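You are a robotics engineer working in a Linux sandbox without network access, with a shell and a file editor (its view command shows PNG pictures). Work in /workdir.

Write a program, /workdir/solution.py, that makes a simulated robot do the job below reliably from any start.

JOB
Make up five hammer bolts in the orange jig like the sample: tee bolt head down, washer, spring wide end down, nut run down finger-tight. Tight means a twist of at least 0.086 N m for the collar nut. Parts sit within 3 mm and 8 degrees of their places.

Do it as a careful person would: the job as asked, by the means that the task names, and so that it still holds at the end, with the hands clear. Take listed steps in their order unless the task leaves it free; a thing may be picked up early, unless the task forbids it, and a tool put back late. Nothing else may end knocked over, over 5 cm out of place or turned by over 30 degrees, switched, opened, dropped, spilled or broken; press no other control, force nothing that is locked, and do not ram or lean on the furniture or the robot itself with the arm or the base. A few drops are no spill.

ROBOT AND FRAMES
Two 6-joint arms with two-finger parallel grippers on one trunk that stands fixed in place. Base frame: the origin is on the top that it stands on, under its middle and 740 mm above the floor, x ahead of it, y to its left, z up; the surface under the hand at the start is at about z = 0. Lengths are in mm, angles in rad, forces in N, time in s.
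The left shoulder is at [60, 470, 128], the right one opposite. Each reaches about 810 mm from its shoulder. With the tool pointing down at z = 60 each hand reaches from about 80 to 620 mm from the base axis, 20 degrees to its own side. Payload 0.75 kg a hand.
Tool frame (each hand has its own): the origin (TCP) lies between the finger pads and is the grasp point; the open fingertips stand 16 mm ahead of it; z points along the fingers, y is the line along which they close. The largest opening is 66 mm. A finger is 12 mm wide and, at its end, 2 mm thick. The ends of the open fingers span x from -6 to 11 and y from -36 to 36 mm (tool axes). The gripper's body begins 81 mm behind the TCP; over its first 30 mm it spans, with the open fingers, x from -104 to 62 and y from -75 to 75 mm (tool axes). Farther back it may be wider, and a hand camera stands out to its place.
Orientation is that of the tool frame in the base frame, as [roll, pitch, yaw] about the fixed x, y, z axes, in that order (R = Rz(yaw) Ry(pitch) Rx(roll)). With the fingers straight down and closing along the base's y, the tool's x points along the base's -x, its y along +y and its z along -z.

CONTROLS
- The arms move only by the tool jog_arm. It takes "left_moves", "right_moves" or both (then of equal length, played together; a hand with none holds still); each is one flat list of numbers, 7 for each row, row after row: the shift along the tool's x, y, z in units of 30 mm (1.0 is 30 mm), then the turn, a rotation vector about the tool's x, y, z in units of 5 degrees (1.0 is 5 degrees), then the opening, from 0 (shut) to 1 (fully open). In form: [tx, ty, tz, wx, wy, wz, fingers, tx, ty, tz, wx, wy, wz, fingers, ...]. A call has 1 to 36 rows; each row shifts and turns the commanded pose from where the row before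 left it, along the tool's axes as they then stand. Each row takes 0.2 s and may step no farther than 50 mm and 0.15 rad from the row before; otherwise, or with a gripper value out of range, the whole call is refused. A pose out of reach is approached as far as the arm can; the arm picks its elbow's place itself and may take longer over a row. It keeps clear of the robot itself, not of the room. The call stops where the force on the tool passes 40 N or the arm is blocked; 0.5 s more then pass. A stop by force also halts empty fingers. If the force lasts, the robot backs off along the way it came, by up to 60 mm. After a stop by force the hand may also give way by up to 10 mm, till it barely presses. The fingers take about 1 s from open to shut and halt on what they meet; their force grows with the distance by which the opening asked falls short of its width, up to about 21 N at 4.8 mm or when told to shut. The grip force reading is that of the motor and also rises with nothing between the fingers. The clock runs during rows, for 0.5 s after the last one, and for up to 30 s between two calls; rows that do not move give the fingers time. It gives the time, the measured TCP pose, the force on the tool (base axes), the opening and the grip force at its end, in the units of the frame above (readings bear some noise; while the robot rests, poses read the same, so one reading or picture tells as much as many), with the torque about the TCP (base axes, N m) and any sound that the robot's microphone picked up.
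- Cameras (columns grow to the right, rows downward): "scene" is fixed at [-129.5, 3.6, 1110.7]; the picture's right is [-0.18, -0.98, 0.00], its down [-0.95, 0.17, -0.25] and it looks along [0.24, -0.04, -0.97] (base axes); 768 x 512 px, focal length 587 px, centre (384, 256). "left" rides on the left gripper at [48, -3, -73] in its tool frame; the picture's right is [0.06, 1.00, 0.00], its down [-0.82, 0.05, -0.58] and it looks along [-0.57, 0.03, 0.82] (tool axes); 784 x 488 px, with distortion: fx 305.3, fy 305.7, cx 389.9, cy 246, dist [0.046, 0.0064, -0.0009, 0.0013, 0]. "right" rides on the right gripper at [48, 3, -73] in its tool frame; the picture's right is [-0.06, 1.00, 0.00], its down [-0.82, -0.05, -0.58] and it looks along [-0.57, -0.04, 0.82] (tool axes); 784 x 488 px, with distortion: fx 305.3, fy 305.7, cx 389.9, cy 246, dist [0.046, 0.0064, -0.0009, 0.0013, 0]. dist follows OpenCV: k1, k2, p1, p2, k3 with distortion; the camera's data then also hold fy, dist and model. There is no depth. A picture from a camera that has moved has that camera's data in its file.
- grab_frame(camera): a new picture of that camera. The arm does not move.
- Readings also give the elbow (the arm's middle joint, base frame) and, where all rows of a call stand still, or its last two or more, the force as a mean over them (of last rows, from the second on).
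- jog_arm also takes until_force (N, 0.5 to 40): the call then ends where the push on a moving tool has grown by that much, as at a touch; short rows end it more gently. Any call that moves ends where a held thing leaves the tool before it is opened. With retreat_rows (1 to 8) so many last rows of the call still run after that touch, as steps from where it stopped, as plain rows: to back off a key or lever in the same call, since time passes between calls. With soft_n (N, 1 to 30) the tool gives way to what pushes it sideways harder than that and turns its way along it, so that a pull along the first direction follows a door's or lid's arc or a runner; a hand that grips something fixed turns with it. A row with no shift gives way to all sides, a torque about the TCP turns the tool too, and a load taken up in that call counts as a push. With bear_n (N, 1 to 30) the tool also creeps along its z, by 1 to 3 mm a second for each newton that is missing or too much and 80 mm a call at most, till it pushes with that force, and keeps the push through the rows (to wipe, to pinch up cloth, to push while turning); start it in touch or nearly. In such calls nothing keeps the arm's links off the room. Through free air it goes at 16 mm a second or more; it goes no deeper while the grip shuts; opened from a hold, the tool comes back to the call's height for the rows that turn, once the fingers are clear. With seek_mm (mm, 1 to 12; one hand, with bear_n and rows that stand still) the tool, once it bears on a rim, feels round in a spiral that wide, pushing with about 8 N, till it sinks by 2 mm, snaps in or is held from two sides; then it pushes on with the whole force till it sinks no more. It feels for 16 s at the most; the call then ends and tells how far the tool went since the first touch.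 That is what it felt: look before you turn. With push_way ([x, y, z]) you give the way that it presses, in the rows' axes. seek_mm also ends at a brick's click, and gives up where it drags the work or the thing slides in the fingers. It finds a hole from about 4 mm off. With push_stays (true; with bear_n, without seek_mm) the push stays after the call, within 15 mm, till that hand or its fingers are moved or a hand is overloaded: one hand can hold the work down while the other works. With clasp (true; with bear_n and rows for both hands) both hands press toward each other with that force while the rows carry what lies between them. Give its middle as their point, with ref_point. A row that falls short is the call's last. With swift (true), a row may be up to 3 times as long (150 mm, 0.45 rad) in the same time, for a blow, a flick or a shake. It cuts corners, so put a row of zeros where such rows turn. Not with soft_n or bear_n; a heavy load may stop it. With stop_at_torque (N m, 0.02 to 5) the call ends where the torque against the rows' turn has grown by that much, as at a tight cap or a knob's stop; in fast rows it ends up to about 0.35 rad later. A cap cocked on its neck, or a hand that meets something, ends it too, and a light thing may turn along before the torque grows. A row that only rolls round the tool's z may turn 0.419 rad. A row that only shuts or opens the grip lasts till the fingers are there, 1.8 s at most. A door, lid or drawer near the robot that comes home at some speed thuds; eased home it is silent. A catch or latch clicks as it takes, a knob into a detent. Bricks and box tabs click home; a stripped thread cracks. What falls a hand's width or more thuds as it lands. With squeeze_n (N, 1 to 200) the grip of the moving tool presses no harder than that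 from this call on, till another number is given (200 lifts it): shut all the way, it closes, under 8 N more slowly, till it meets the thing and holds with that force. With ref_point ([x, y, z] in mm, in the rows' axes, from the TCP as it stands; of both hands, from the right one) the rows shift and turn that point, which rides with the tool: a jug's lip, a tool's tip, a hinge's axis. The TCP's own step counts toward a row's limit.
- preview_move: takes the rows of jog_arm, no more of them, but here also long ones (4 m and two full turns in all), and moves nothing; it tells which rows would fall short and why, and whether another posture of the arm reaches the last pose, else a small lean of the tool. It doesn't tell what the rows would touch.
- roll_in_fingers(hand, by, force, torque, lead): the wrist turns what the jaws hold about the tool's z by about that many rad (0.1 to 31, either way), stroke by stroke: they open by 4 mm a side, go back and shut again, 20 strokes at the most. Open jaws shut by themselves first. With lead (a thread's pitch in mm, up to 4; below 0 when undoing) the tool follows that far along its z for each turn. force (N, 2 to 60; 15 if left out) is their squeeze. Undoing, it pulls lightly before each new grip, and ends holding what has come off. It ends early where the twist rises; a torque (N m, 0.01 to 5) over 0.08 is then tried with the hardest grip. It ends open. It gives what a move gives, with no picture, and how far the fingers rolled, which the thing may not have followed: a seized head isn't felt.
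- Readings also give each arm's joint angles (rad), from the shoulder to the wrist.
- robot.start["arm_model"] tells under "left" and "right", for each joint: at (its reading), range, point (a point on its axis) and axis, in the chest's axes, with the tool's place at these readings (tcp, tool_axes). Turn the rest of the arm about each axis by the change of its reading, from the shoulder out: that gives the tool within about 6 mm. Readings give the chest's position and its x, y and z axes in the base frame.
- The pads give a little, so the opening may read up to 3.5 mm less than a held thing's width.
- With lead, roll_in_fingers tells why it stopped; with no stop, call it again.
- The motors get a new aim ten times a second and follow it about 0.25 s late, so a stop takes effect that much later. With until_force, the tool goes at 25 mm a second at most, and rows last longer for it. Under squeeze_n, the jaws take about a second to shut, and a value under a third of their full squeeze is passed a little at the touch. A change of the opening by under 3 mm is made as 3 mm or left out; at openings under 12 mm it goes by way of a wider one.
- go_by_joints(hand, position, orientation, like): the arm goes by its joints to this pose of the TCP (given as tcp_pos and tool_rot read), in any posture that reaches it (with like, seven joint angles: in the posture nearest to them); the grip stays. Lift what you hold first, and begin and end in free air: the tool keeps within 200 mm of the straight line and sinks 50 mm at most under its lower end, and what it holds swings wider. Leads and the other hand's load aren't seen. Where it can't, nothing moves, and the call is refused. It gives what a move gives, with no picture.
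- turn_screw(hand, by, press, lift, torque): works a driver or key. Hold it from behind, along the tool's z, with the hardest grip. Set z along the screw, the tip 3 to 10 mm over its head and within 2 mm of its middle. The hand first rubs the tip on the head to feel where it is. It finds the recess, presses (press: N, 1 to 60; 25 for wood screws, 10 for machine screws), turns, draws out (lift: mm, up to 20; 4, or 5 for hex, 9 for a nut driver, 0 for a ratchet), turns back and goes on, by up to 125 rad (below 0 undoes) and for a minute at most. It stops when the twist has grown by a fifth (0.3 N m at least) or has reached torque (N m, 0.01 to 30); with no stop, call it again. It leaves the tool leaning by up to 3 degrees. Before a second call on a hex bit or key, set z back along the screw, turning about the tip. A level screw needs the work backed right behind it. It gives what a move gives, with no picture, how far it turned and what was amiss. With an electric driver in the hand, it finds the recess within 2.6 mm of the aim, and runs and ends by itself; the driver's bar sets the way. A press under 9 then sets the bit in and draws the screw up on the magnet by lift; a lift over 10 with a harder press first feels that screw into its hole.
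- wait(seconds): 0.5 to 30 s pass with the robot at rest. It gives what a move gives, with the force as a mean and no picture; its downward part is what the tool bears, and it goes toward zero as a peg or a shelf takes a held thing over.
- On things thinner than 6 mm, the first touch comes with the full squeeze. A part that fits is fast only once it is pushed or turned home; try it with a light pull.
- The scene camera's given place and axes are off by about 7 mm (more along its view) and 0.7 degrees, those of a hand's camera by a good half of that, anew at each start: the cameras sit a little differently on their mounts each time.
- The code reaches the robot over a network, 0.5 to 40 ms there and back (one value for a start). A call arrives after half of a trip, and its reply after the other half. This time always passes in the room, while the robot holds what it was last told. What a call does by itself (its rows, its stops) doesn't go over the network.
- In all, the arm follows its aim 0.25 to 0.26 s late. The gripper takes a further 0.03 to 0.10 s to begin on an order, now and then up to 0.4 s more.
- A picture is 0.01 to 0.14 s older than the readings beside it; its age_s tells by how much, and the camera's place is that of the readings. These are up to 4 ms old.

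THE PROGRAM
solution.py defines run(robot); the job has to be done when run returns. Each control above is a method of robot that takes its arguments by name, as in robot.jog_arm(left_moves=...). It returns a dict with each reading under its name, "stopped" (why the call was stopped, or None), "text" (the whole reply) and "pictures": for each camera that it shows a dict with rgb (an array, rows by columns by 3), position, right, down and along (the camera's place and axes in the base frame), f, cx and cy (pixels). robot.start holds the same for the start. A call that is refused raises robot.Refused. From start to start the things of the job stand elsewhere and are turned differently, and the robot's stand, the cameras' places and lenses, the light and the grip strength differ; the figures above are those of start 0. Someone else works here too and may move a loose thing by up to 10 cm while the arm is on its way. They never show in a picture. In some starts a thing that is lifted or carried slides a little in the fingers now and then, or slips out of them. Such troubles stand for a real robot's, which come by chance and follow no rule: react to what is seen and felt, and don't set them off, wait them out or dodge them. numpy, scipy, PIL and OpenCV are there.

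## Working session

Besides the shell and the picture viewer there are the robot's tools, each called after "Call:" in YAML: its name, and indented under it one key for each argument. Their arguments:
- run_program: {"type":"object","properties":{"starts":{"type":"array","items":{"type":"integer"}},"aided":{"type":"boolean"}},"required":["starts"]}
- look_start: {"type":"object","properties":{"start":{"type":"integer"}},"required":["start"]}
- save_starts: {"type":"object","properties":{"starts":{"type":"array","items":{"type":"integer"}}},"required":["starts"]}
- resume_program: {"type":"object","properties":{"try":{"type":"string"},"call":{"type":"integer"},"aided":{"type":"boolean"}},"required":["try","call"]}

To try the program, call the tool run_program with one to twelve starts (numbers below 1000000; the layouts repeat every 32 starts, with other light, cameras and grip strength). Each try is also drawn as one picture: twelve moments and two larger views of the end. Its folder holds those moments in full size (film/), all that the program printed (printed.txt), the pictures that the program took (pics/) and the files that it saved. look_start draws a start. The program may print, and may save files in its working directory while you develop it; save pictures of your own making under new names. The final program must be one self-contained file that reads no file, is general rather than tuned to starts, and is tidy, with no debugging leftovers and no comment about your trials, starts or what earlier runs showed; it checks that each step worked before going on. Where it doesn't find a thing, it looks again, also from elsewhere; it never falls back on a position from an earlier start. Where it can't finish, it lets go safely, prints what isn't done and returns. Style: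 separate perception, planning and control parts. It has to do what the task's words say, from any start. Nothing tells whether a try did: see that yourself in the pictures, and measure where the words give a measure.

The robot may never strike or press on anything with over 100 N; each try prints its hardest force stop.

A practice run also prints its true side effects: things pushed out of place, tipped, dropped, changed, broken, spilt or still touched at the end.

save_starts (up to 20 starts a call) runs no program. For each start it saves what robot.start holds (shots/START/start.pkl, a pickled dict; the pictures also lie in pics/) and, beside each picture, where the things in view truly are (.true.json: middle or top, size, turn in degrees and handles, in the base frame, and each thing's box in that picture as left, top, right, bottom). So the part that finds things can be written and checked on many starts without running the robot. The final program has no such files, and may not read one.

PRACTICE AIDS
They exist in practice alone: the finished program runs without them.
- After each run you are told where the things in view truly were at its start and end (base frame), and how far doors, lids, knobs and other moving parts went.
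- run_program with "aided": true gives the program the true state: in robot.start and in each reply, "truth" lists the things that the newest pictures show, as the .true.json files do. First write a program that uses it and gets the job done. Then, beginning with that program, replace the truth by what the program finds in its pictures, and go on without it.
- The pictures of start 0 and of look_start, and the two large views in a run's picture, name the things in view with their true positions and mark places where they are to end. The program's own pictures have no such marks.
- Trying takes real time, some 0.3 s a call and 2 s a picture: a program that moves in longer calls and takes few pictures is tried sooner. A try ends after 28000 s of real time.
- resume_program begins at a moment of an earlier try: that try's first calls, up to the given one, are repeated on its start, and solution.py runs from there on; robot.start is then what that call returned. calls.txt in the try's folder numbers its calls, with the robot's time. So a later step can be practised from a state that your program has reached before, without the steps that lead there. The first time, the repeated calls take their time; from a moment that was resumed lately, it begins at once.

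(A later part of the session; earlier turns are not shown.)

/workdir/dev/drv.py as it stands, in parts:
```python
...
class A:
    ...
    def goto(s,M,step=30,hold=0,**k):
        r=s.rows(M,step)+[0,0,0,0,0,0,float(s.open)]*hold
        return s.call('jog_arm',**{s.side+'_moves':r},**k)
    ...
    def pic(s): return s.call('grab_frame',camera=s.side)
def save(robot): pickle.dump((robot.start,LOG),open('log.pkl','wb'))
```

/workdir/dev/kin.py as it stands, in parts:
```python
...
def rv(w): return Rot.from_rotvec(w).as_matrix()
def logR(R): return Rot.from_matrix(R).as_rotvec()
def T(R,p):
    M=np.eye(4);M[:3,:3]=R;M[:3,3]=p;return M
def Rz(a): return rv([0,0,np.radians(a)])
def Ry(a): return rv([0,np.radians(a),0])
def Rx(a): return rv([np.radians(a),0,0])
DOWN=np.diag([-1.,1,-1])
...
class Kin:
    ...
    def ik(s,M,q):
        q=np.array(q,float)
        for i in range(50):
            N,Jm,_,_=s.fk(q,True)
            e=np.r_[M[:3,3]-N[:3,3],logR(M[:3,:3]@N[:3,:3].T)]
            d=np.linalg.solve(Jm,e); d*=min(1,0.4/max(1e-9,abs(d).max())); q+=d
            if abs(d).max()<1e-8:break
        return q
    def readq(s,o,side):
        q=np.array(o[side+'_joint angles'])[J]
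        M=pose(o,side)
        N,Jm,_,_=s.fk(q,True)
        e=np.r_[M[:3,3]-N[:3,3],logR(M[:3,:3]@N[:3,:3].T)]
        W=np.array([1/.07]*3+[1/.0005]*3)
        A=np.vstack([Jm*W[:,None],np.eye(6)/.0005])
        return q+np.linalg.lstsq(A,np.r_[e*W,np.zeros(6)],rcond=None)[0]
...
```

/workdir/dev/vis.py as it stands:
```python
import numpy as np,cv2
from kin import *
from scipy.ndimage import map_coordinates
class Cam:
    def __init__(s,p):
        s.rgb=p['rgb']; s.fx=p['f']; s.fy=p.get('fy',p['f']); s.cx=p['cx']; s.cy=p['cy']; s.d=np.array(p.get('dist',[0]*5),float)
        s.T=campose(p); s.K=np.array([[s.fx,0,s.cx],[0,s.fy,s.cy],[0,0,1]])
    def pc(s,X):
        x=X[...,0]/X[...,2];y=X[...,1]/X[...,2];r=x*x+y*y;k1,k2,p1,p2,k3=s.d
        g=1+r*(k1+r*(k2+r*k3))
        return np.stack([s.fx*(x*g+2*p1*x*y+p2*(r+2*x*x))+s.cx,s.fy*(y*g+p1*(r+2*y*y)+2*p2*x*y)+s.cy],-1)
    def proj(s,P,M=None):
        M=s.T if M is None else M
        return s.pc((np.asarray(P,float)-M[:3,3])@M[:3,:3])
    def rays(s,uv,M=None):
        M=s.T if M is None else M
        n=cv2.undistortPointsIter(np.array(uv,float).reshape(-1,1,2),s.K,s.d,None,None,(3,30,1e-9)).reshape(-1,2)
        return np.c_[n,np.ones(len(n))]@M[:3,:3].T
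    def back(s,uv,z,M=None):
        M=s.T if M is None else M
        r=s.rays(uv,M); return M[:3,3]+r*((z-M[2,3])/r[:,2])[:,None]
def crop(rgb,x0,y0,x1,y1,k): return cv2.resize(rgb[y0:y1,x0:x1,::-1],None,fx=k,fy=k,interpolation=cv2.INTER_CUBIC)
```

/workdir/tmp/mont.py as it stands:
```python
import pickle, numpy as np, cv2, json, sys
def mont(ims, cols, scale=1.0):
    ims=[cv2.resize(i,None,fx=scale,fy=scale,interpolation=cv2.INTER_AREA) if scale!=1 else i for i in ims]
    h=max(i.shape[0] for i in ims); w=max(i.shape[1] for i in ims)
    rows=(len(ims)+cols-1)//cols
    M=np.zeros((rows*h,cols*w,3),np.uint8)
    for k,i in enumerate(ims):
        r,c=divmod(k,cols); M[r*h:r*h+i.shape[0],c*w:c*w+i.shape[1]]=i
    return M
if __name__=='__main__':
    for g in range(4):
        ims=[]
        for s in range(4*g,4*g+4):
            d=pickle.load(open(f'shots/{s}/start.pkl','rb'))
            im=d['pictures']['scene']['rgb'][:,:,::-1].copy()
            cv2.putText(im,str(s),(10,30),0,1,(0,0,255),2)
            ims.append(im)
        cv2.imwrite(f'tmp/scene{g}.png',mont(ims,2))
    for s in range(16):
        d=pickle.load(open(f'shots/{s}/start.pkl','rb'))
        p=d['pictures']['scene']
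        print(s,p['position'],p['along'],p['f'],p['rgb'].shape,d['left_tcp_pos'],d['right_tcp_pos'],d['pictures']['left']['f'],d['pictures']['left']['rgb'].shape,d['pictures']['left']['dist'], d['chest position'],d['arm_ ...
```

View /workdir/tmp/a.png

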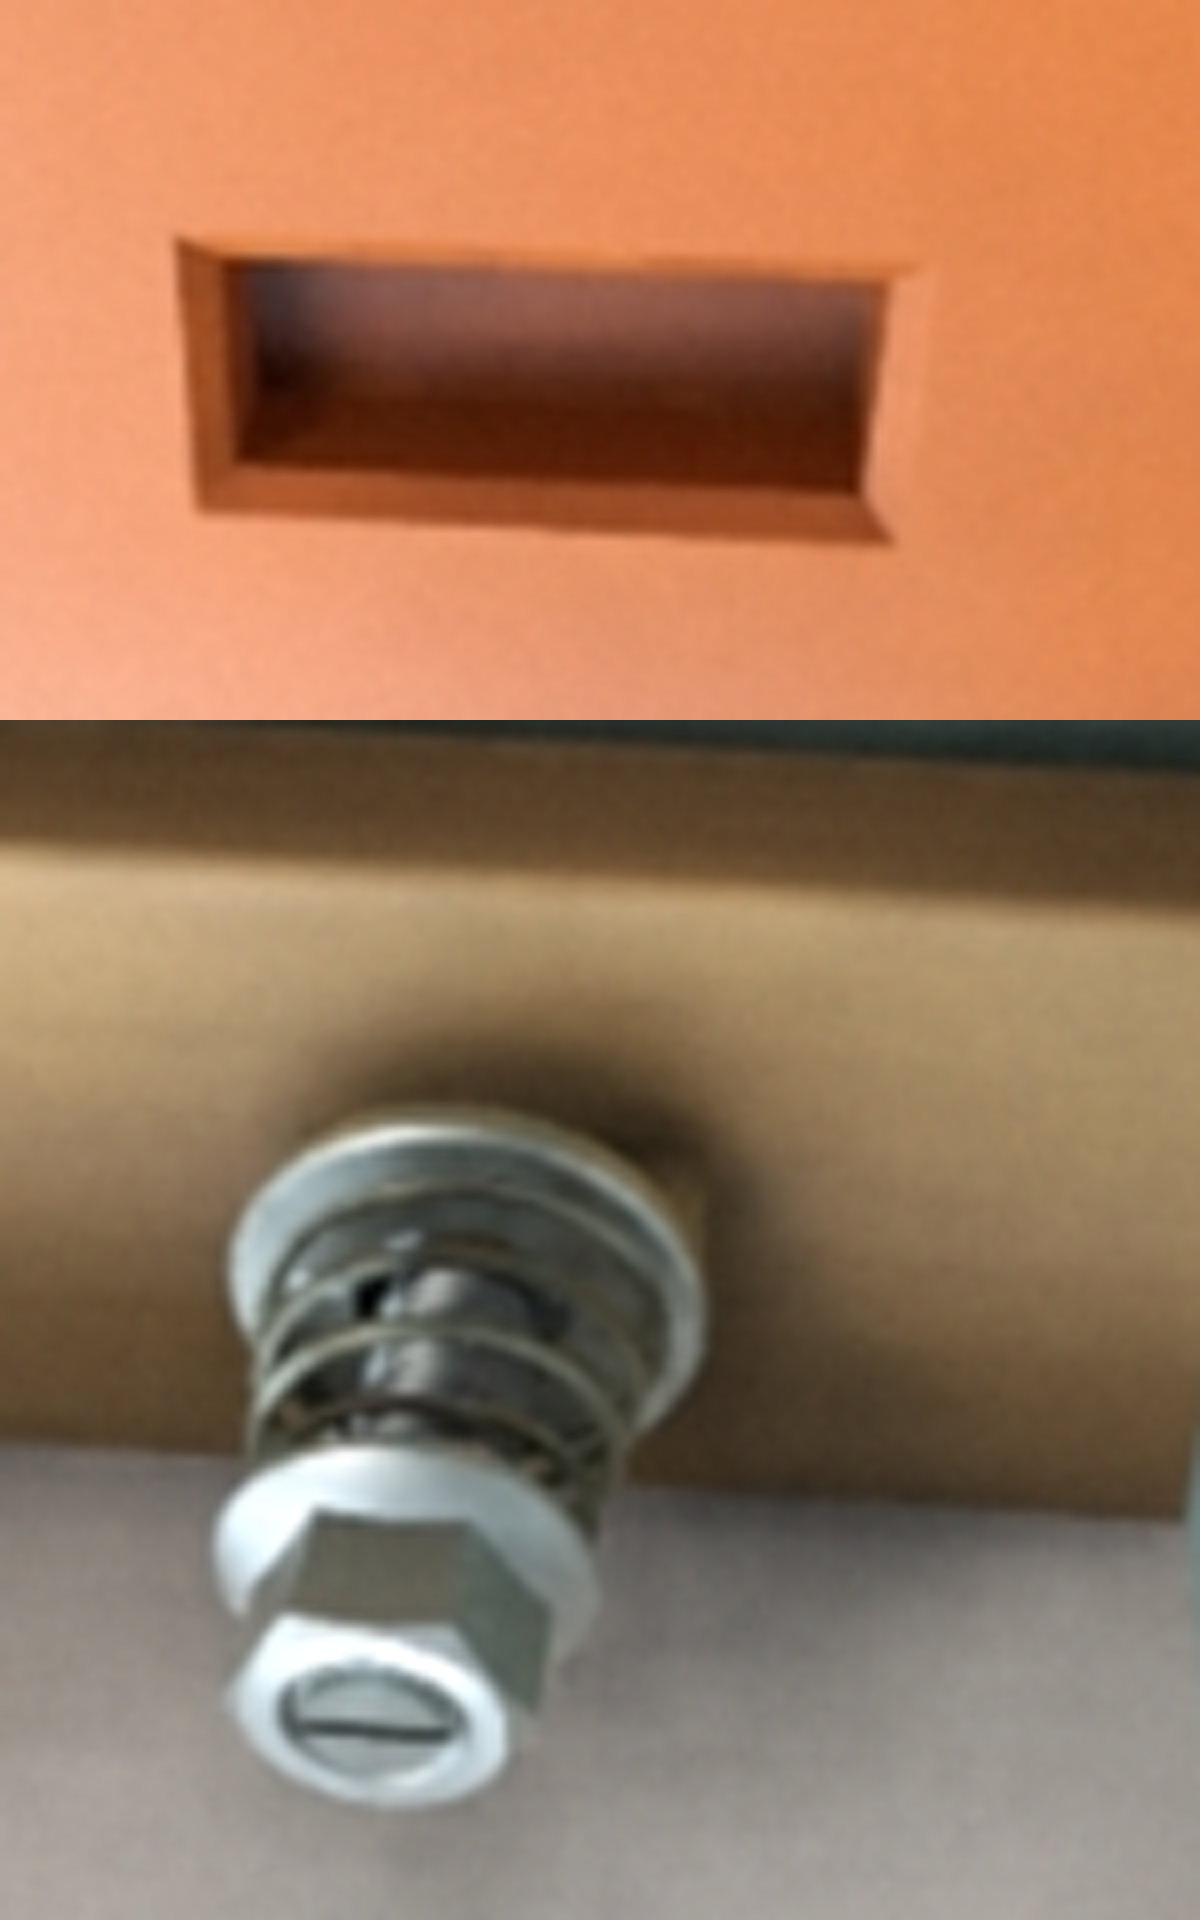

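```bash
cd /workdir; cat > dev/jig.py <<'EOF'
from vis import *
from scipy.optimize import least_squares
def feats(rgb):
    f=cv2.GaussianBlur(rgb.astype(np.float32),(0,0),0.7)
    s=f.sum(2)+20
    orange=(f[...,0]-f[...,1])/s
    return f,orange
def samp(im,uv):
    return cv2.remap(im,uv[...,0].astype(np.float32),uv[...,1].astype(np.float32),cv2.INTER_LINEAR,borderMode=cv2.BORDER_REPLICATE)
SH=np.array([170,25,20,18,7,2.0,60.]) # halfL, halfW, H, a, b, c, pitch
def model(sh,eye):
    """points (jig frame: x across, y along, z up), tangents, inward dirs, kind"""
    Lh,Wh,H,a,b,c,pit=sh
    P=[];D=[];N=[];K=[]
    def seg(p,q,n,inw,k):
        p=np.array(p,float);q=np.array(q,float)
        for t in (np.arange(n)+1)/(n+1): P.append(p+(q-p)*t);D.append((q-p)/np.linalg.norm(q-p));N.append(inw);K.append(k)
    for s in(-1,1):
        z=0 if s*eye[0]>26 else H
        seg([s*Wh,-Lh,z],[s*Wh,Lh,z],60,[-s,0,0],0)
        z=0 if s*eye[1]>171 else H
        seg([-Wh,s*Lh,z],[Wh,s*Lh,z],10,[0,-s,0],0)
        for i in range(-2,3):
            seg([s*b,i*pit-a,H-c],[s*b,i*pit+a,H-c],8,[-s,0,0],1)
            seg([-b,i*pit+s*a,H-c],[b,i*pit+s*a,H-c],4,[0,-s,0],1)
    return np.array(P),np.array(D),np.array(N,float),np.array(K)
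def measure(cam,M,sh,r,F,eye=None):
    f,orange=F
    eye=M[:3,3] if eye is None else eye
    P,D,N,K=model(sh,eye)
    front=((P-M[:3,3])@M[:3,2])>0.45*np.linalg.norm(P-M[:3,3],axis=1)
    u=cam.proj(P,M);t=cam.proj(P+D*.1,M)-u;t/=np.linalg.norm(t,axis=1)[:,None]
    n=np.c_[-t[:,1],t[:,0]];n*=np.sign(((cam.proj(P+N*.1,M)-u)*n).sum(1))[:,None]
    s=np.arange(-r-3,r+3.01,.5)
    uv=u[:,None]+n[:,None]*s[None,:,None]
    o=sum(samp(orange,uv+t[:,None]*k) for k in(-1,0,1))/3; c=sum(samp(f,uv+t[:,None]*k) for k in(-1,0,1))/3
    red=c[...,0]; rg=c[...,0]-c[...,1]
    prof=np.where(K[:,None]==0,rg,-red)
    g=np.zeros_like(prof); g[:,2:-2]=prof[:,4:]-prof[:,:-4]+prof[:,3:-1]-prof[:,1:-3]
    oi=np.roll(o,-6,1);oo=np.roll(o,6,1);co=np.roll(c,6,1)
    green=(co[...,1]-co[...,0])/(co.sum(2)+20)>0.025
    ok=np.where(K[:,None]==0,(oi>.12)&green,(oi>.08)&(oo>.12))
    g2=np.where(ok,g,0);g2[:,:6]=0;g2[:,-6:]=0
    i=g2.argmax(1);I=np.arange(len(i));i=np.clip(i,1,len(s)-2)
    a,b,cc=g[I,i-1],g[I,i],g[I,i+1]
    off=s[i]+.5*np.clip(.5*(a-cc)/np.minimum(a-2*b+cc,-1e-6),-1,1)
    e=u+n*off[:,None]
    v=front&(g2[I,i]>15)&(b>=a)&(b>=cc)&(e[:,0]>4)&(e[:,0]<779)&(e[:,1]>4)&(e[:,1]<483)
    return dict(v=v,e=e[v],n=n[v],eye=eye.copy(),K=K[v],P=P[v])
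def upd(M,x): return T(rv(x[3:])@M[:3,:3],M[:3,3]+x[:3])
def fit(cam,M,sh,radii=(40,25,12,6,3,3)):
    F=feats(cam.rgb);M0=M.copy();x=np.zeros(6)
    for r in radii:
        m=measure(cam,upd(M0,x),sh,r,F)
        if len(m['e'])<20: return None
        def res(x): return np.r_[((cam.proj(m['P'],upd(M0,x))-m['e'])*m['n']).sum(1),x/np.array([10,10,10,.07,.07,.07])*r/10]
        o=least_squares(res,x,loss='soft_l1' if r>6 else 'cauchy',f_scale=max(r/8,.4),x_scale=[1,1,1,.01,.01,.01]);x=o.x
    m['res']=o.fun[:-6];m['cov']=np.linalg.inv(o.jac.T@o.jac)*.3**2
    return upd(M0,x),m
EOF
cat > tmp/an3.py <<'EOF'
import sys; sys.path.insert(0,'/workdir/dev'); sys.path.insert(0,'/workdir/tmp')
from jig import *
from mont import mont
import pickle
np.set_printoptions(precision=2,suppress=True,linewidth=200)
st,LOG=pickle.load(open('runs/005_start0/log.pkl','rb'))
E=[e for e in LOG if e['name']=='grab_frame']
Ji=np.linalg.inv(T(np.eye(3),[310,5,0]))
sh=SH.copy()
V=[]
for e in E:
    c=Cam(e['out']['pictures'][e['side']]); r=fit(c,Ji@c.T,sh)
    if r is not None and len(r[1]['e'])>100 and np.median(abs(r[1]['res']))<1.2: V.append([e,c,r[0],r[1]])
print(len(V))
for it in range(3):
    def res(x):
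        s=np.r_[x[:6],60];out=[]
        for k,(e,c,M,m) in enumerate(V):
            P=model(s,m['eye'])[0][m['v']]
            out.append(((c.proj(P,upd(M,x[6+6*k:12+6*k]))-m['e'])*m['n']).sum(1))
        return np.concatenate(out)
    S=np.zeros((sum(len(v[3]['e']) for v in V),6+6*len(V)),bool);S[:,:6]=1;i=0
    for k,v in enumerate(V): n=len(v[3]['e']);S[i:i+n,6+6*k:12+6*k]=1;i+=n
    o=least_squares(res,np.r_[sh[:6],np.zeros(6*len(V))],jac_sparsity=S,loss='cauchy',f_scale=.5,x_scale='jac',max_nfev=25)
    sh[:6]=o.x[:6];print(sh,np.median(abs(o.fun)))
    for k,v in enumerate(V):
        v[2],v[3]=fit(v[1],upd(v[2],o.x[6+6*k:12+6*k]),sh,(8,4,3))
ims=[]
for e,c,M,m in V:
    D=np.linalg.inv(Ji)@M
    print(e['side'],len(m['e']),'%.2f'%np.median(abs(m['res'])),(D-c.T)[:3,3],np.degrees(logR(D[:3,:3]@c.T[:3,:3].T)),np.sqrt(np.diag(m['cov']))*[1,1,1,57,57,57])
    im=c.rgb[...,::-1].copy()
    for p,r in zip(m['e'],m['res']): cv2.circle(im,tuple(int(x) for x in p.round()),2,(255,0,0) if abs(r)<.7 else (0,255,255),-1)
    ims.append(im)
cv2.imwrite('tmp/a.png',mont(ims[::5][:6],2))
EOF
time python3 tmp/an3.py
```

```text
17
[169.48  25.1   20.04  17.78   6.91   2.1   60.  ] 0.24403798971122137
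[168.92  25.16  20.08  17.55   6.86   2.2   60.  ] 0.25218243857915495
[168.47  25.26  20.12  17.24   6.79   2.35  60.  ] 0.3230152174741337
left 144 0.11 [-2.87  4.92 -5.34] [-5.25 -4.26 -1.78] [1.16 0.36 0.28 0.08 0.32 0.03]
left 125 0.56 [-28.79  -0.02 -35.77] [ 0.3  -8.98 -1.73] [1.24 0.84 0.86 0.22 0.38 0.11]
left 112 0.36 [ -2.33   2.88 -20.17] [-0.41 -1.44 -0.65] [0.91 0.43 0.7  0.13 0.37 0.08]
left 125 0.45 [ -3.29   4.94 -17.26] [-1.11 -0.77 -1.41] [1.19 0.41 0.59 0.12 0.37 0.07]
left 140 0.69 [ -6.16  10.69 -26.27] [-1.21 -2.64 -1.7 ] [0.96 0.5  0.88 0.16 0.36 0.1 ]
left 123 0.61 [ -3.87  10.08 -18.79] [-2.01 -3.18 -0.89] [0.57 0.36 0.46 0.12 0.25 0.08]
left 122 0.40 [  6.26   6.94 -11.16] [-2.62  0.22 -1.59] [1.67 0.81 0.54 0.17 0.44 0.09]
left 173 0.63 [-13.97  21.28 -51.68] [-7.61 -9.57 -6.32] [0.91 0.51 1.13 0.1  0.35 0.09]
left 142 0.42 [ 16.53  -7.53 -20.54] [ 0.38  1.69 -0.24] [1.54 0.89 1.06 0.19 0.42 0.12]
right 139 0.11 [  1.84  17.67 -10.5 ] [-0.45  2.35 -4.21] [4.74 0.37 0.22 0.1  1.52 0.01]
right 132 0.14 [  7.5    6.21 -10.51] [ 2.82  4.29 -3.5 ] [1.02 0.27 0.12 0.07 0.32 0.02]
right 104 0.12 [ -4.4   27.81 -13.26] [ 1.63  2.04 -5.59] [4.48 0.28 0.46 0.11 1.5  0.02]
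right 121 0.23 [  3.89   8.32 -35.77] [ 5.82  5.15 -4.35] [1.76 0.59 1.22 0.28 0.43 0.03]
right 107 0.12 [-16.43  27.38 -27.55] [ 1.13 -8.26 -6.07] [0.55 0.45 0.45 0.12 0.24 0.09]
right 144 0.29 [ 10.92  26.85 -23.76] [ 2.47  2.42 -4.7 ] [0.76 0.63 1.43 0.18 0.29 0.13]
right 140 0.24 [-24.82  24.85 -20.53] [ 0.39 -6.92 -5.42] [0.87 0.39 0.43 0.09 0.28 0.05]
right 160 0.12 [ 59.94  19.72 -11.36] [-0.48 16.21 -4.45] [4.22 0.43 0.41 0.09 1.   0.02]
real	0m47.732s
user	0m47.257s
sys	0m0.532s
```

View /workdir/tmp/a.png

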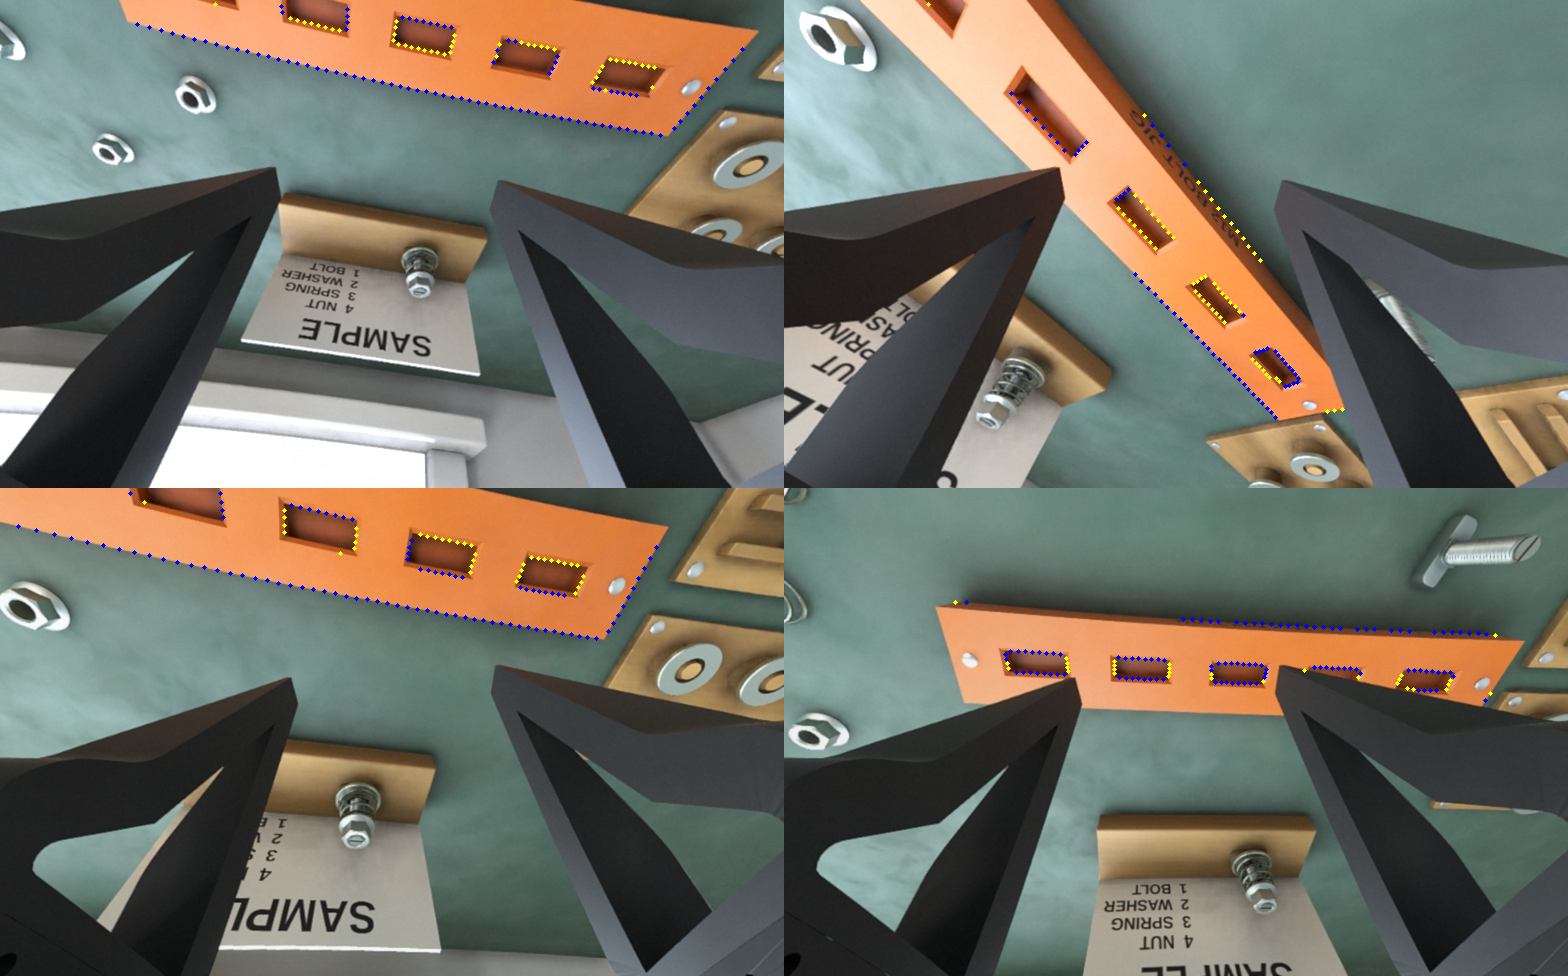

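```bash
cd /workdir; cat >> dev/kin.py <<'EOF'
def reach(M,side):
    w=M[:3,3]-M[:3,2]*200
    return np.linalg.norm(w-[60,470 if side=='left' else -470,128])
EOF
cat > solution.py <<'EOF'
import sys; sys.path.insert(0,'/workdir/dev')
from drv import *
def run(robot):
    L=A(robot,'left');R=A(robot,'right')
    w=[t['centre'] for t in robot.start['truth']['things'] if t['name']=='wide washer'] if isinstance(robot.start['truth'],dict) else [t['centre'] for t in robot.start['truth'] if t['name']=='wide washer']
    off=np.mean(w,0)-[374,285,20]; print(off)
    R.goto(T(DOWN,[300,-330,200]))
    rng=np.random.default_rng(1)
    for a in (L,R):
        a.tag='rand'; sg=1 if a is L else -1
        n=0
        while n<24:
            tgt=np.array([310,sg*rng.uniform(-40,170 if a is R else 250),20])+off
            Rm=Rz(rng.uniform(-75,75))@Rx(rng.uniform(-12,12))@Ry(rng.uniform(-15,15))@DOWN
            ray=Rm@np.array([rng.uniform(-.45,-.1),rng.uniform(-.3,.3),1])
            p=tgt-ray*rng.uniform(150,260)-Rm@[48,0,-73]
            M=T(Rm,p)
            if reach(M,a.side)>590 or p[2]<105 or p[0]<170 or p[0]>410+off[0]: continue
            q=a.k.ik(M,a.qc)
            if (q<a.k.rng[:,0]+.1).any() or (q>a.k.rng[:,1]-.1).any(): continue
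            n+=1
            a.goto(M,hold=1)
            a.pic()
        a.goto(T(DOWN,[300,sg*330,200]))
    save(robot)
EOF
```

```text
(no output)
```

Call:
run_program:
  starts: [0,1,2]
  aided: true

```text
start 0: the program ran to its end; ended at 135 s after 99 calls; force stops 0; side effects: none; picture: runs/006_start0/film.png
truly, at the start (base frame, mm): tee bolt middle [91.0, 261.0, 26.0], turned -32.0 degrees; wide washer middle [350.0, 345.0, 20.0], turned -90.0 degrees; cone spring middle [172.0, -239.0, 12.0], turned -70.0 degrees; tee bolt middle [215.0, 285.0, 32.0], turned -90.0 degrees; wide washer middle [350.0, 285.0, 20.0], turned -90.0 degrees; cone spring middle [168.0, -316.0, 12.0], turned 15.0 degrees; tee bolt middle [237.0, 94.0, 26.0], turned 165.0 degrees; wide washer middle [350.0, 225.0, 20.0], turned -90.0 degrees; cone spring middle [340.0, -375.0, 12.0], turned 51.0 degrees; tee bolt middle [275.0, 315.0, 32.0], turned -90.0 degrees; wide washer middle [410.0, 315.0, 20.0], turned -90.0 degrees; cone spring middle [288.0, -289.0, 12.0], turned 147.0 degrees; tee bolt middle [275.0, 255.0, 32.0], turned -90.0 degrees; wide washer middle [410.0, 255.0, 20.0], turned -90.0 degrees; cone spring middle [230.0, -262.0, 12.0], turned -172.0 degrees; collar nut middle [381.0, -179.0, 7.0], turned 128.0 degrees
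truly, at the end (base frame, mm): tee bolt middle [91.0, 261.0, 26.0], turned -32.0 degrees; wide washer middle [350.0, 345.0, 20.0], turned -90.0 degrees; cone spring middle [172.0, -239.0, 12.0], turned -70.0 degrees; tee bolt middle [215.0, 285.0, 32.0], turned -90.0 degrees; wide washer middle [350.0, 285.0, 20.0], turned -90.0 degrees; cone spring middle [168.0, -316.0, 12.0], turned 15.0 degrees; tee bolt middle [237.0, 94.0, 26.0], turned 165.0 degrees; wide washer middle [350.0, 225.0, 20.0], turned -90.0 degrees; cone spring middle [340.0, -375.0, 12.0], turned 51.0 degrees; tee bolt middle [275.0, 315.0, 32.0], turned -90.0 degrees; wide washer middle [410.0, 315.0, 20.0], turned -90.0 degrees; cone spring middle [288.0, -289.0, 12.0], turned 147.0 degrees; tee bolt middle [275.0, 255.0, 32.0], turned -90.0 degrees; wide washer middle [410.0, 255.0, 20.0], turned -90.0 degrees; cone spring middle [230.0, -262.0, 12.0], turned -172.0 degrees; collar nut middle [381.0, -179.0, 7.0], turned 128.0 degrees
[0. 0. 0.]

start 1: the program ran to its end; ended at 137 s after 99 calls; force stops 0; side effects: none; picture: runs/006_start1/film.png
truly, at the start (base frame, mm): tee bolt middle [215.0, 345.0, 32.0], turned -90.0 degrees; wide washer middle [350.0, 345.0, 20.0], turned -90.0 degrees; cone spring middle [158.0, -212.0, 12.0], turned -68.0 degrees; tee bolt middle [215.0, 285.0, 32.0], turned -90.0 degrees; wide washer middle [350.0, 285.0, 20.0], turned -90.0 degrees; cone spring middle [151.0, -293.0, 12.0], turned 4.0 degrees; tee bolt middle [215.0, 225.0, 32.0], turned -90.0 degrees; wide washer middle [350.0, 225.0, 20.0], turned -90.0 degrees; cone spring middle [193.0, -407.0, 12.0], turned 20.0 degrees; tee bolt middle [275.0, 315.0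, 32.0], turned -90.0 degrees; wide washer middle [410.0, 315.0, 20.0], turned -90.0 degrees; cone spring middle [240.0, -286.0, 12.0], turned 129.0 degrees; tee bolt middle [152.0, 204.0, 26.0], turned -166.0 degrees; wide washer middle [410.0, 255.0, 20.0], turned -90.0 degrees; cone spring middle [336.0, -242.0, 12.0], turned -166.0 degrees; collar nut middle [427.0, -138.0, 7.0], turned -94.0 degrees
truly, at the end (base frame, mm): tee bolt middle [215.0, 345.0, 32.0], turned -90.0 degrees; wide washer middle [350.0, 345.0, 20.0], turned -90.0 degrees; cone spring middle [158.0, -212.0, 12.0], turned -68.0 degrees; tee bolt middle [215.0, 285.0, 32.0], turned -90.0 degrees; wide washer middle [350.0, 285.0, 20.0], turned -90.0 degrees; cone spring middle [151.0, -293.0, 12.0], turned 4.0 degrees; tee bolt middle [215.0, 225.0, 32.0], turned -90.0 degrees; wide washer middle [350.0, 225.0, 20.0], turned -90.0 degrees; cone spring middle [193.0, -407.0, 12.0], turned 20.0 degrees; tee bolt middle [275.0, 315.0, 32.0], turned -90.0 degrees; wide washer middle [410.0, 315.0, 20.0], turned -90.0 degrees; cone spring middle [240.0, -286.0, 12.0], turned 129.0 degrees; tee bolt middle [152.0, 204.0, 26.0], turned -166.0 degrees; wide washer middle [410.0, 255.0, 20.0], turned -90.0 degrees; cone spring middle [336.0, -242.0, 12.0], turned -166.0 degrees; collar nut middle [427.0, -138.0, 7.0], turned -94.0 degrees
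[0. 0. 0.]

start 2: the program ran to its end; ended at 134 s after 99 calls; force stops 0; side effects: none; picture: runs/006_start2/film.png
truly, at the start (base frame, mm): tee bolt middle [48.0, 290.0, 26.0], turned -31.0 degrees; wide washer middle [350.0, 345.0, 20.0], turned -90.0 degrees; cone spring middle [112.0, -48.0, 12.0], turned 110.0 degrees; tee bolt middle [244.0, 307.0, 32.0], turned -78.0 degrees; wide washer middle [350.0, 285.0, 20.0], turned -90.0 degrees; cone spring middle [234.0, -226.0, 12.0], turned 10.0 degrees; tee bolt middle [215.0, 225.0, 32.0], turned -90.0 degrees; wide washer middle [350.0, 225.0, 20.0], turned -90.0 degrees; cone spring middle [258.0, -433.0, 12.0], turned 56.0 degrees; tee bolt middle [275.0, 315.0, 32.0], turned -90.0 degrees; wide washer middle [410.0, 315.0, 20.0], turned -90.0 degrees; cone spring middle [329.0, -263.0, 12.0], turned 106.0 degrees; tee bolt middle [163.0, 96.0, 26.0], turned -21.0 degrees; wide washer middle [410.0, 255.0, 20.0], turned -90.0 degrees; cone spring middle [297.0, -365.0, 12.0], turned -161.0 degrees; collar nut middle [408.0, -213.0, 7.0], turned -105.0 degrees
truly, at the end (base frame, mm): tee bolt middle [48.0, 290.0, 26.0], turned -31.0 degrees; wide washer middle [350.0, 345.0, 20.0], turned -90.0 degrees; cone spring middle [112.0, -48.0, 12.0], turned 110.0 degrees; tee bolt middle [244.0, 307.0, 32.0], turned -78.0 degrees; wide washer middle [350.0, 285.0, 20.0], turned -90.0 degrees; cone spring middle [234.0, -226.0, 12.0], turned 10.0 degrees; tee bolt middle [215.0, 225.0, 32.0], turned -90.0 degrees; wide washer middle [350.0, 225.0, 20.0], turned -90.0 degrees; cone spring middle [258.0, -433.0, 12.0], turned 56.0 degrees; tee bolt middle [275.0, 315.0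, 32.0], turned -90.0 degrees; wide washer middle [410.0, 315.0, 20.0], turned -90.0 degrees; cone spring middle [329.0, -263.0, 12.0], turned 106.0 degrees; tee bolt middle [163.0, 96.0, 26.0], turned -21.0 degrees; wide washer middle [410.0, 255.0, 20.0], turned -90.0 degrees; cone spring middle [297.0, -365.0, 12.0], turned -161.0 degrees; collar nut middle [440.0, -281.0, 7.0], turned 88.0 degrees
[0. 0. 0.]
```

```bash
cd /workdir; cat > tmp/an4.py <<'EOF'
import sys; sys.path.insert(0,'/workdir/dev'); sys.path.insert(0,'/workdir/tmp')
from jig import *
from mont import mont
import pickle
np.set_printoptions(precision=2,suppress=True,linewidth=200)
st,LOG=pickle.load(open('runs/006_start0/log.pkl','rb'))
E=[e for e in LOG if e['name']=='grab_frame']
print(type(E[0]['out']['truth']), str(E[0]['out']['truth'])[:600])
cv2.imwrite('tmp/a.png',mont([e['out']['pictures'][e['side']]['rgb'][...,::-1] for e in E[:24:2]+E[24::3]],4,.5))
K={s:Kin(st,s) for s in('left','right')}
D={'left':[],'right':[]};prev={}
for e in LOG:
    s=e['side']
    if e['name']=='jog_arm' and s in prev:
        D[s].append(np.r_[(K[s].readq(e['last'],s)-e['qc'])*1e3,np.sign(e['qc']-prev[s])])
    prev[s]=e['qc']
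for s in D:
    d=np.array(D[s])
    for j in range(6): print(s,j,[(round(d[d[:,6+j]==g,j].mean(),1),round(d[d[:,6+j]==g,j].std(),1)) for g in(1,-1)])
EOF
python3 tmp/an4.py | sed 's/np.float64//g'
```

```text
<class 'list'> [{'name': 'tee bolt', 'centre': [91.0, 261.0, 26.0], 'size': [34.0, 12.0, 52.0], 'yaw': -32.0, 'tilt': 0, 'foot_top_z': [0.0, 52.0]}, {'name': 'wide washer', 'centre': [350.0, 345.0, 20.0], 'size': [36.0, 36.0, 4.0], 'yaw': -90.0, 'tilt': 0, 'foot_top_z': [18.0, 22.0]}, {'name': 'cone spring', 'centre': [172.0, -239.0, 12.0], 'size': [32.0, 32.0, 24.0], 'yaw': -70.0, 'tilt': 0, 'foot_top_z': [0.0, 24.0]}, {'name': 'tee bolt', 'centre': [215.0, 285.0, 32.0], 'size': [34.0, 12.0, 52.0], 'yaw': -90.0, 'tilt': 0, 'foot_top_z': [6.0, 58.0]}, {'name': 'wide washer', 'centre': [350.0, 285.0, 20.0], '
left 0 [((-0.5), (2.7)), ((4.4), (4.2))]
left 1 [((-4.4), (8.2)), ((21.6), (7.2))]
left 2 [((-4.6), (5.6)), ((-1.1), (13.4))]
left 3 [((-2.9), (2.5)), ((-4.3), (3.6))]
left 4 [((0.6), (7.7)), ((3.1), (4.8))]
left 5 [((-1.0), (3.2)), ((8.5), (4.6))]
right 0 [((-2.7), (2.5)), ((3.1), (2.2))]
right 1 [((-11.8), (5.4)), ((20.1), (8.1))]
right 2 [((-3.8), (5.2)), ((9.6), (9.0))]
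right 3 [((-3.1), (4.6)), ((-2.0), (2.4))]
right 4 [((-7.9), (4.9)), ((0.5), (7.3))]
right 5 [((-4.0), (4.0)), ((6.1), (3.4))]
```

View /workdir/tmp/a.png

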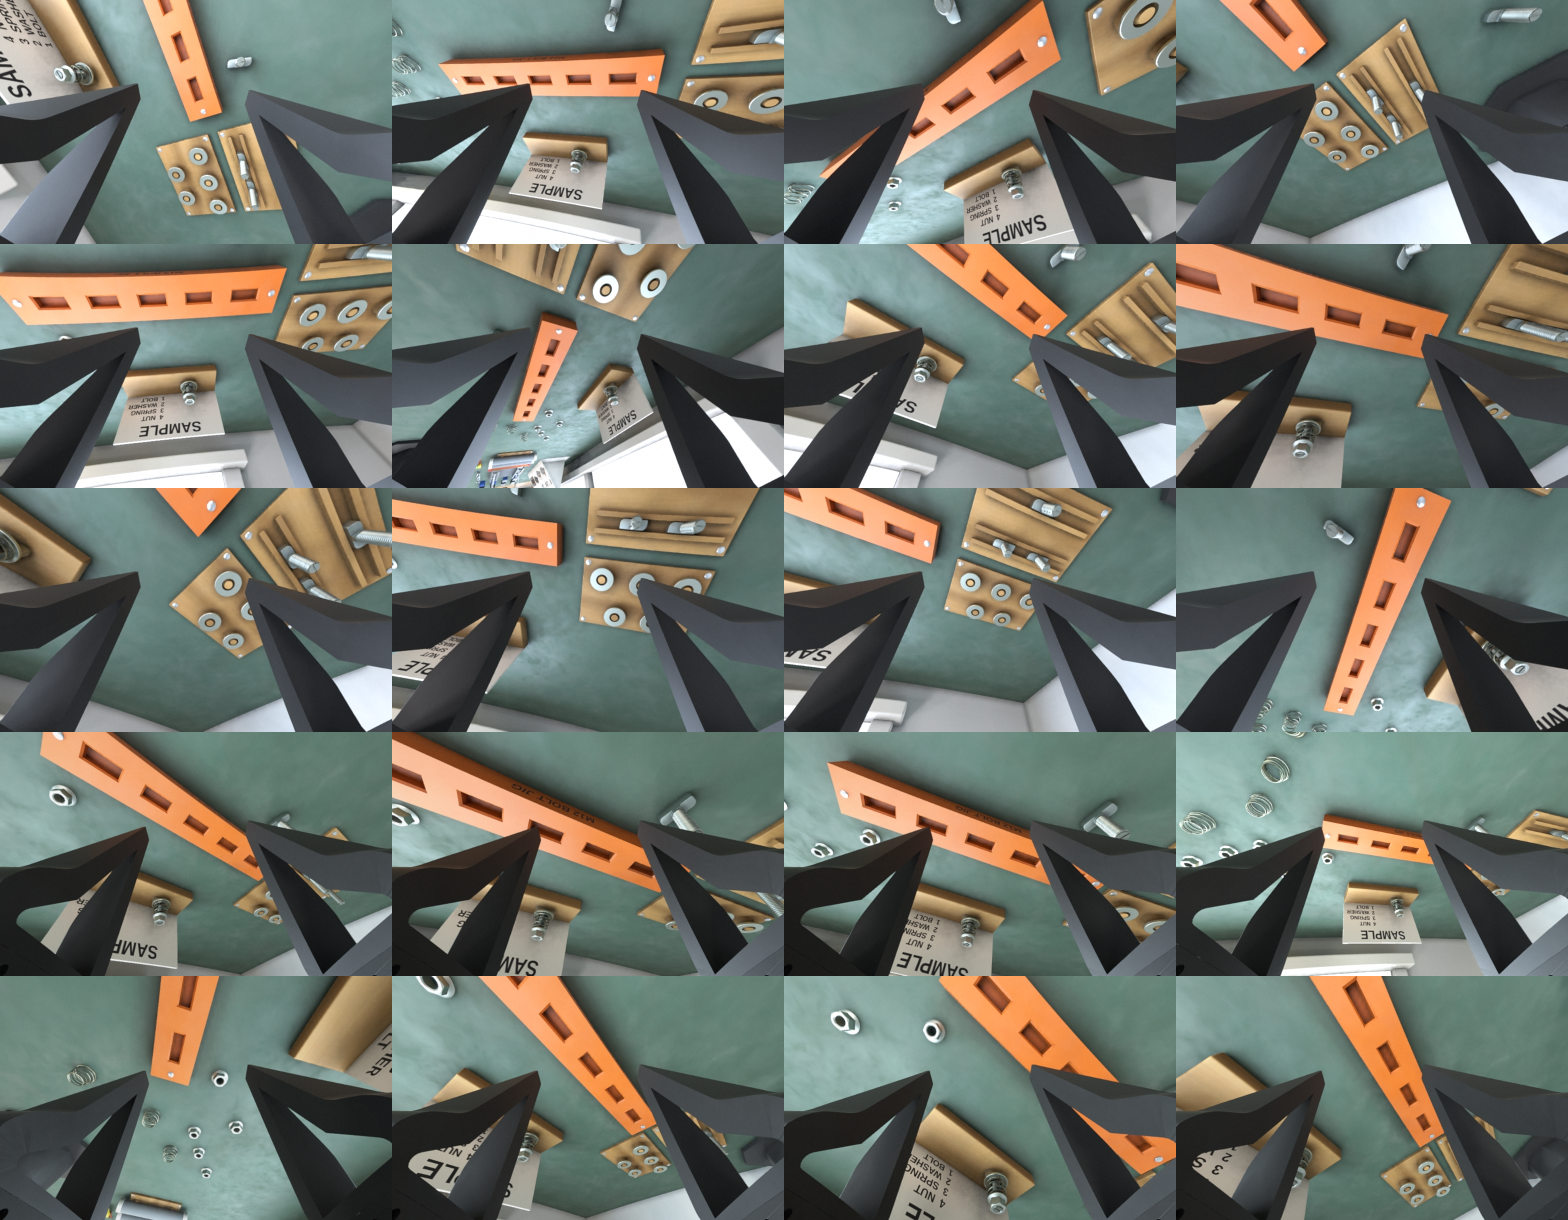

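```bash
cd /workdir; cat > tmp/an4.py <<'EOF'
import sys; sys.path.insert(0,'/workdir/dev'); sys.path.insert(0,'/workdir/tmp')
from jig import *
import pickle
np.set_printoptions(precision=2,suppress=True,linewidth=200)
st,LOG=pickle.load(open('runs/006_start0/log.pkl','rb'))
E=[e for e in LOG if e['name']=='grab_frame']
import itertools
def boxres(c,M,th):
    out=[]
    for t in th:
        if 'box' not in t: continue
        b=np.array(t['box'])
        if b[0]<1 or b[1]<1 or b[2]>782 or b[3]>486: continue
        out.append(c.proj(t['centre'],M)-(b[:2]+b[2:])/2)
    return np.ravel(out)
ims=[]
for k in (0,8,20):
    e=E[k];c=Cam(e['out']['pictures']['left'])
    th=[t for t in e['out']['truth'] if t['name']!='tee bolt']
    o=least_squares(lambda x:np.r_[boxres(c,upd(c.T,x),th),x/[10,10,10,.1,.1,.1]],np.zeros(6),loss='soft_l1')
    print(o.x*[1,1,1,57,57,57],o.fun)
    M=upd(c.T,o.x)
    y,x=np.meshgrid(np.arange(380,-200,-1/3),np.arange(370,250,-1/3))
    im=samp(c.rgb,c.proj(np.stack([x,y,x*0+20],-1),M))[...,::-1].copy()
    for yy in range(380,-200,-20): cv2.line(im,((380-yy)*3,0),((380-yy)*3,10),(0,0,255));cv2.putText(im,str(yy),((380-yy)*3,22),0,.4,(0,0,255))
    for xx in range(370,250,-10): cv2.putText(im,'-'+str(xx),(0,(370-xx)*3+4),0,.4,(0,0,255))
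    ims.append(im)
cv2.imwrite('tmp/a.png',np.vstack(ims))
EOF
python3 tmp/an4.py
```

```text
[0. 0. 0. 0. 0. 0.] [0. 0. 0. 0. 0. 0.]
[0. 0. 0. 0. 0. 0.] [0. 0. 0. 0. 0. 0.]
[0. 0. 0. 0. 0. 0.] [0. 0. 0. 0. 0. 0.]
```

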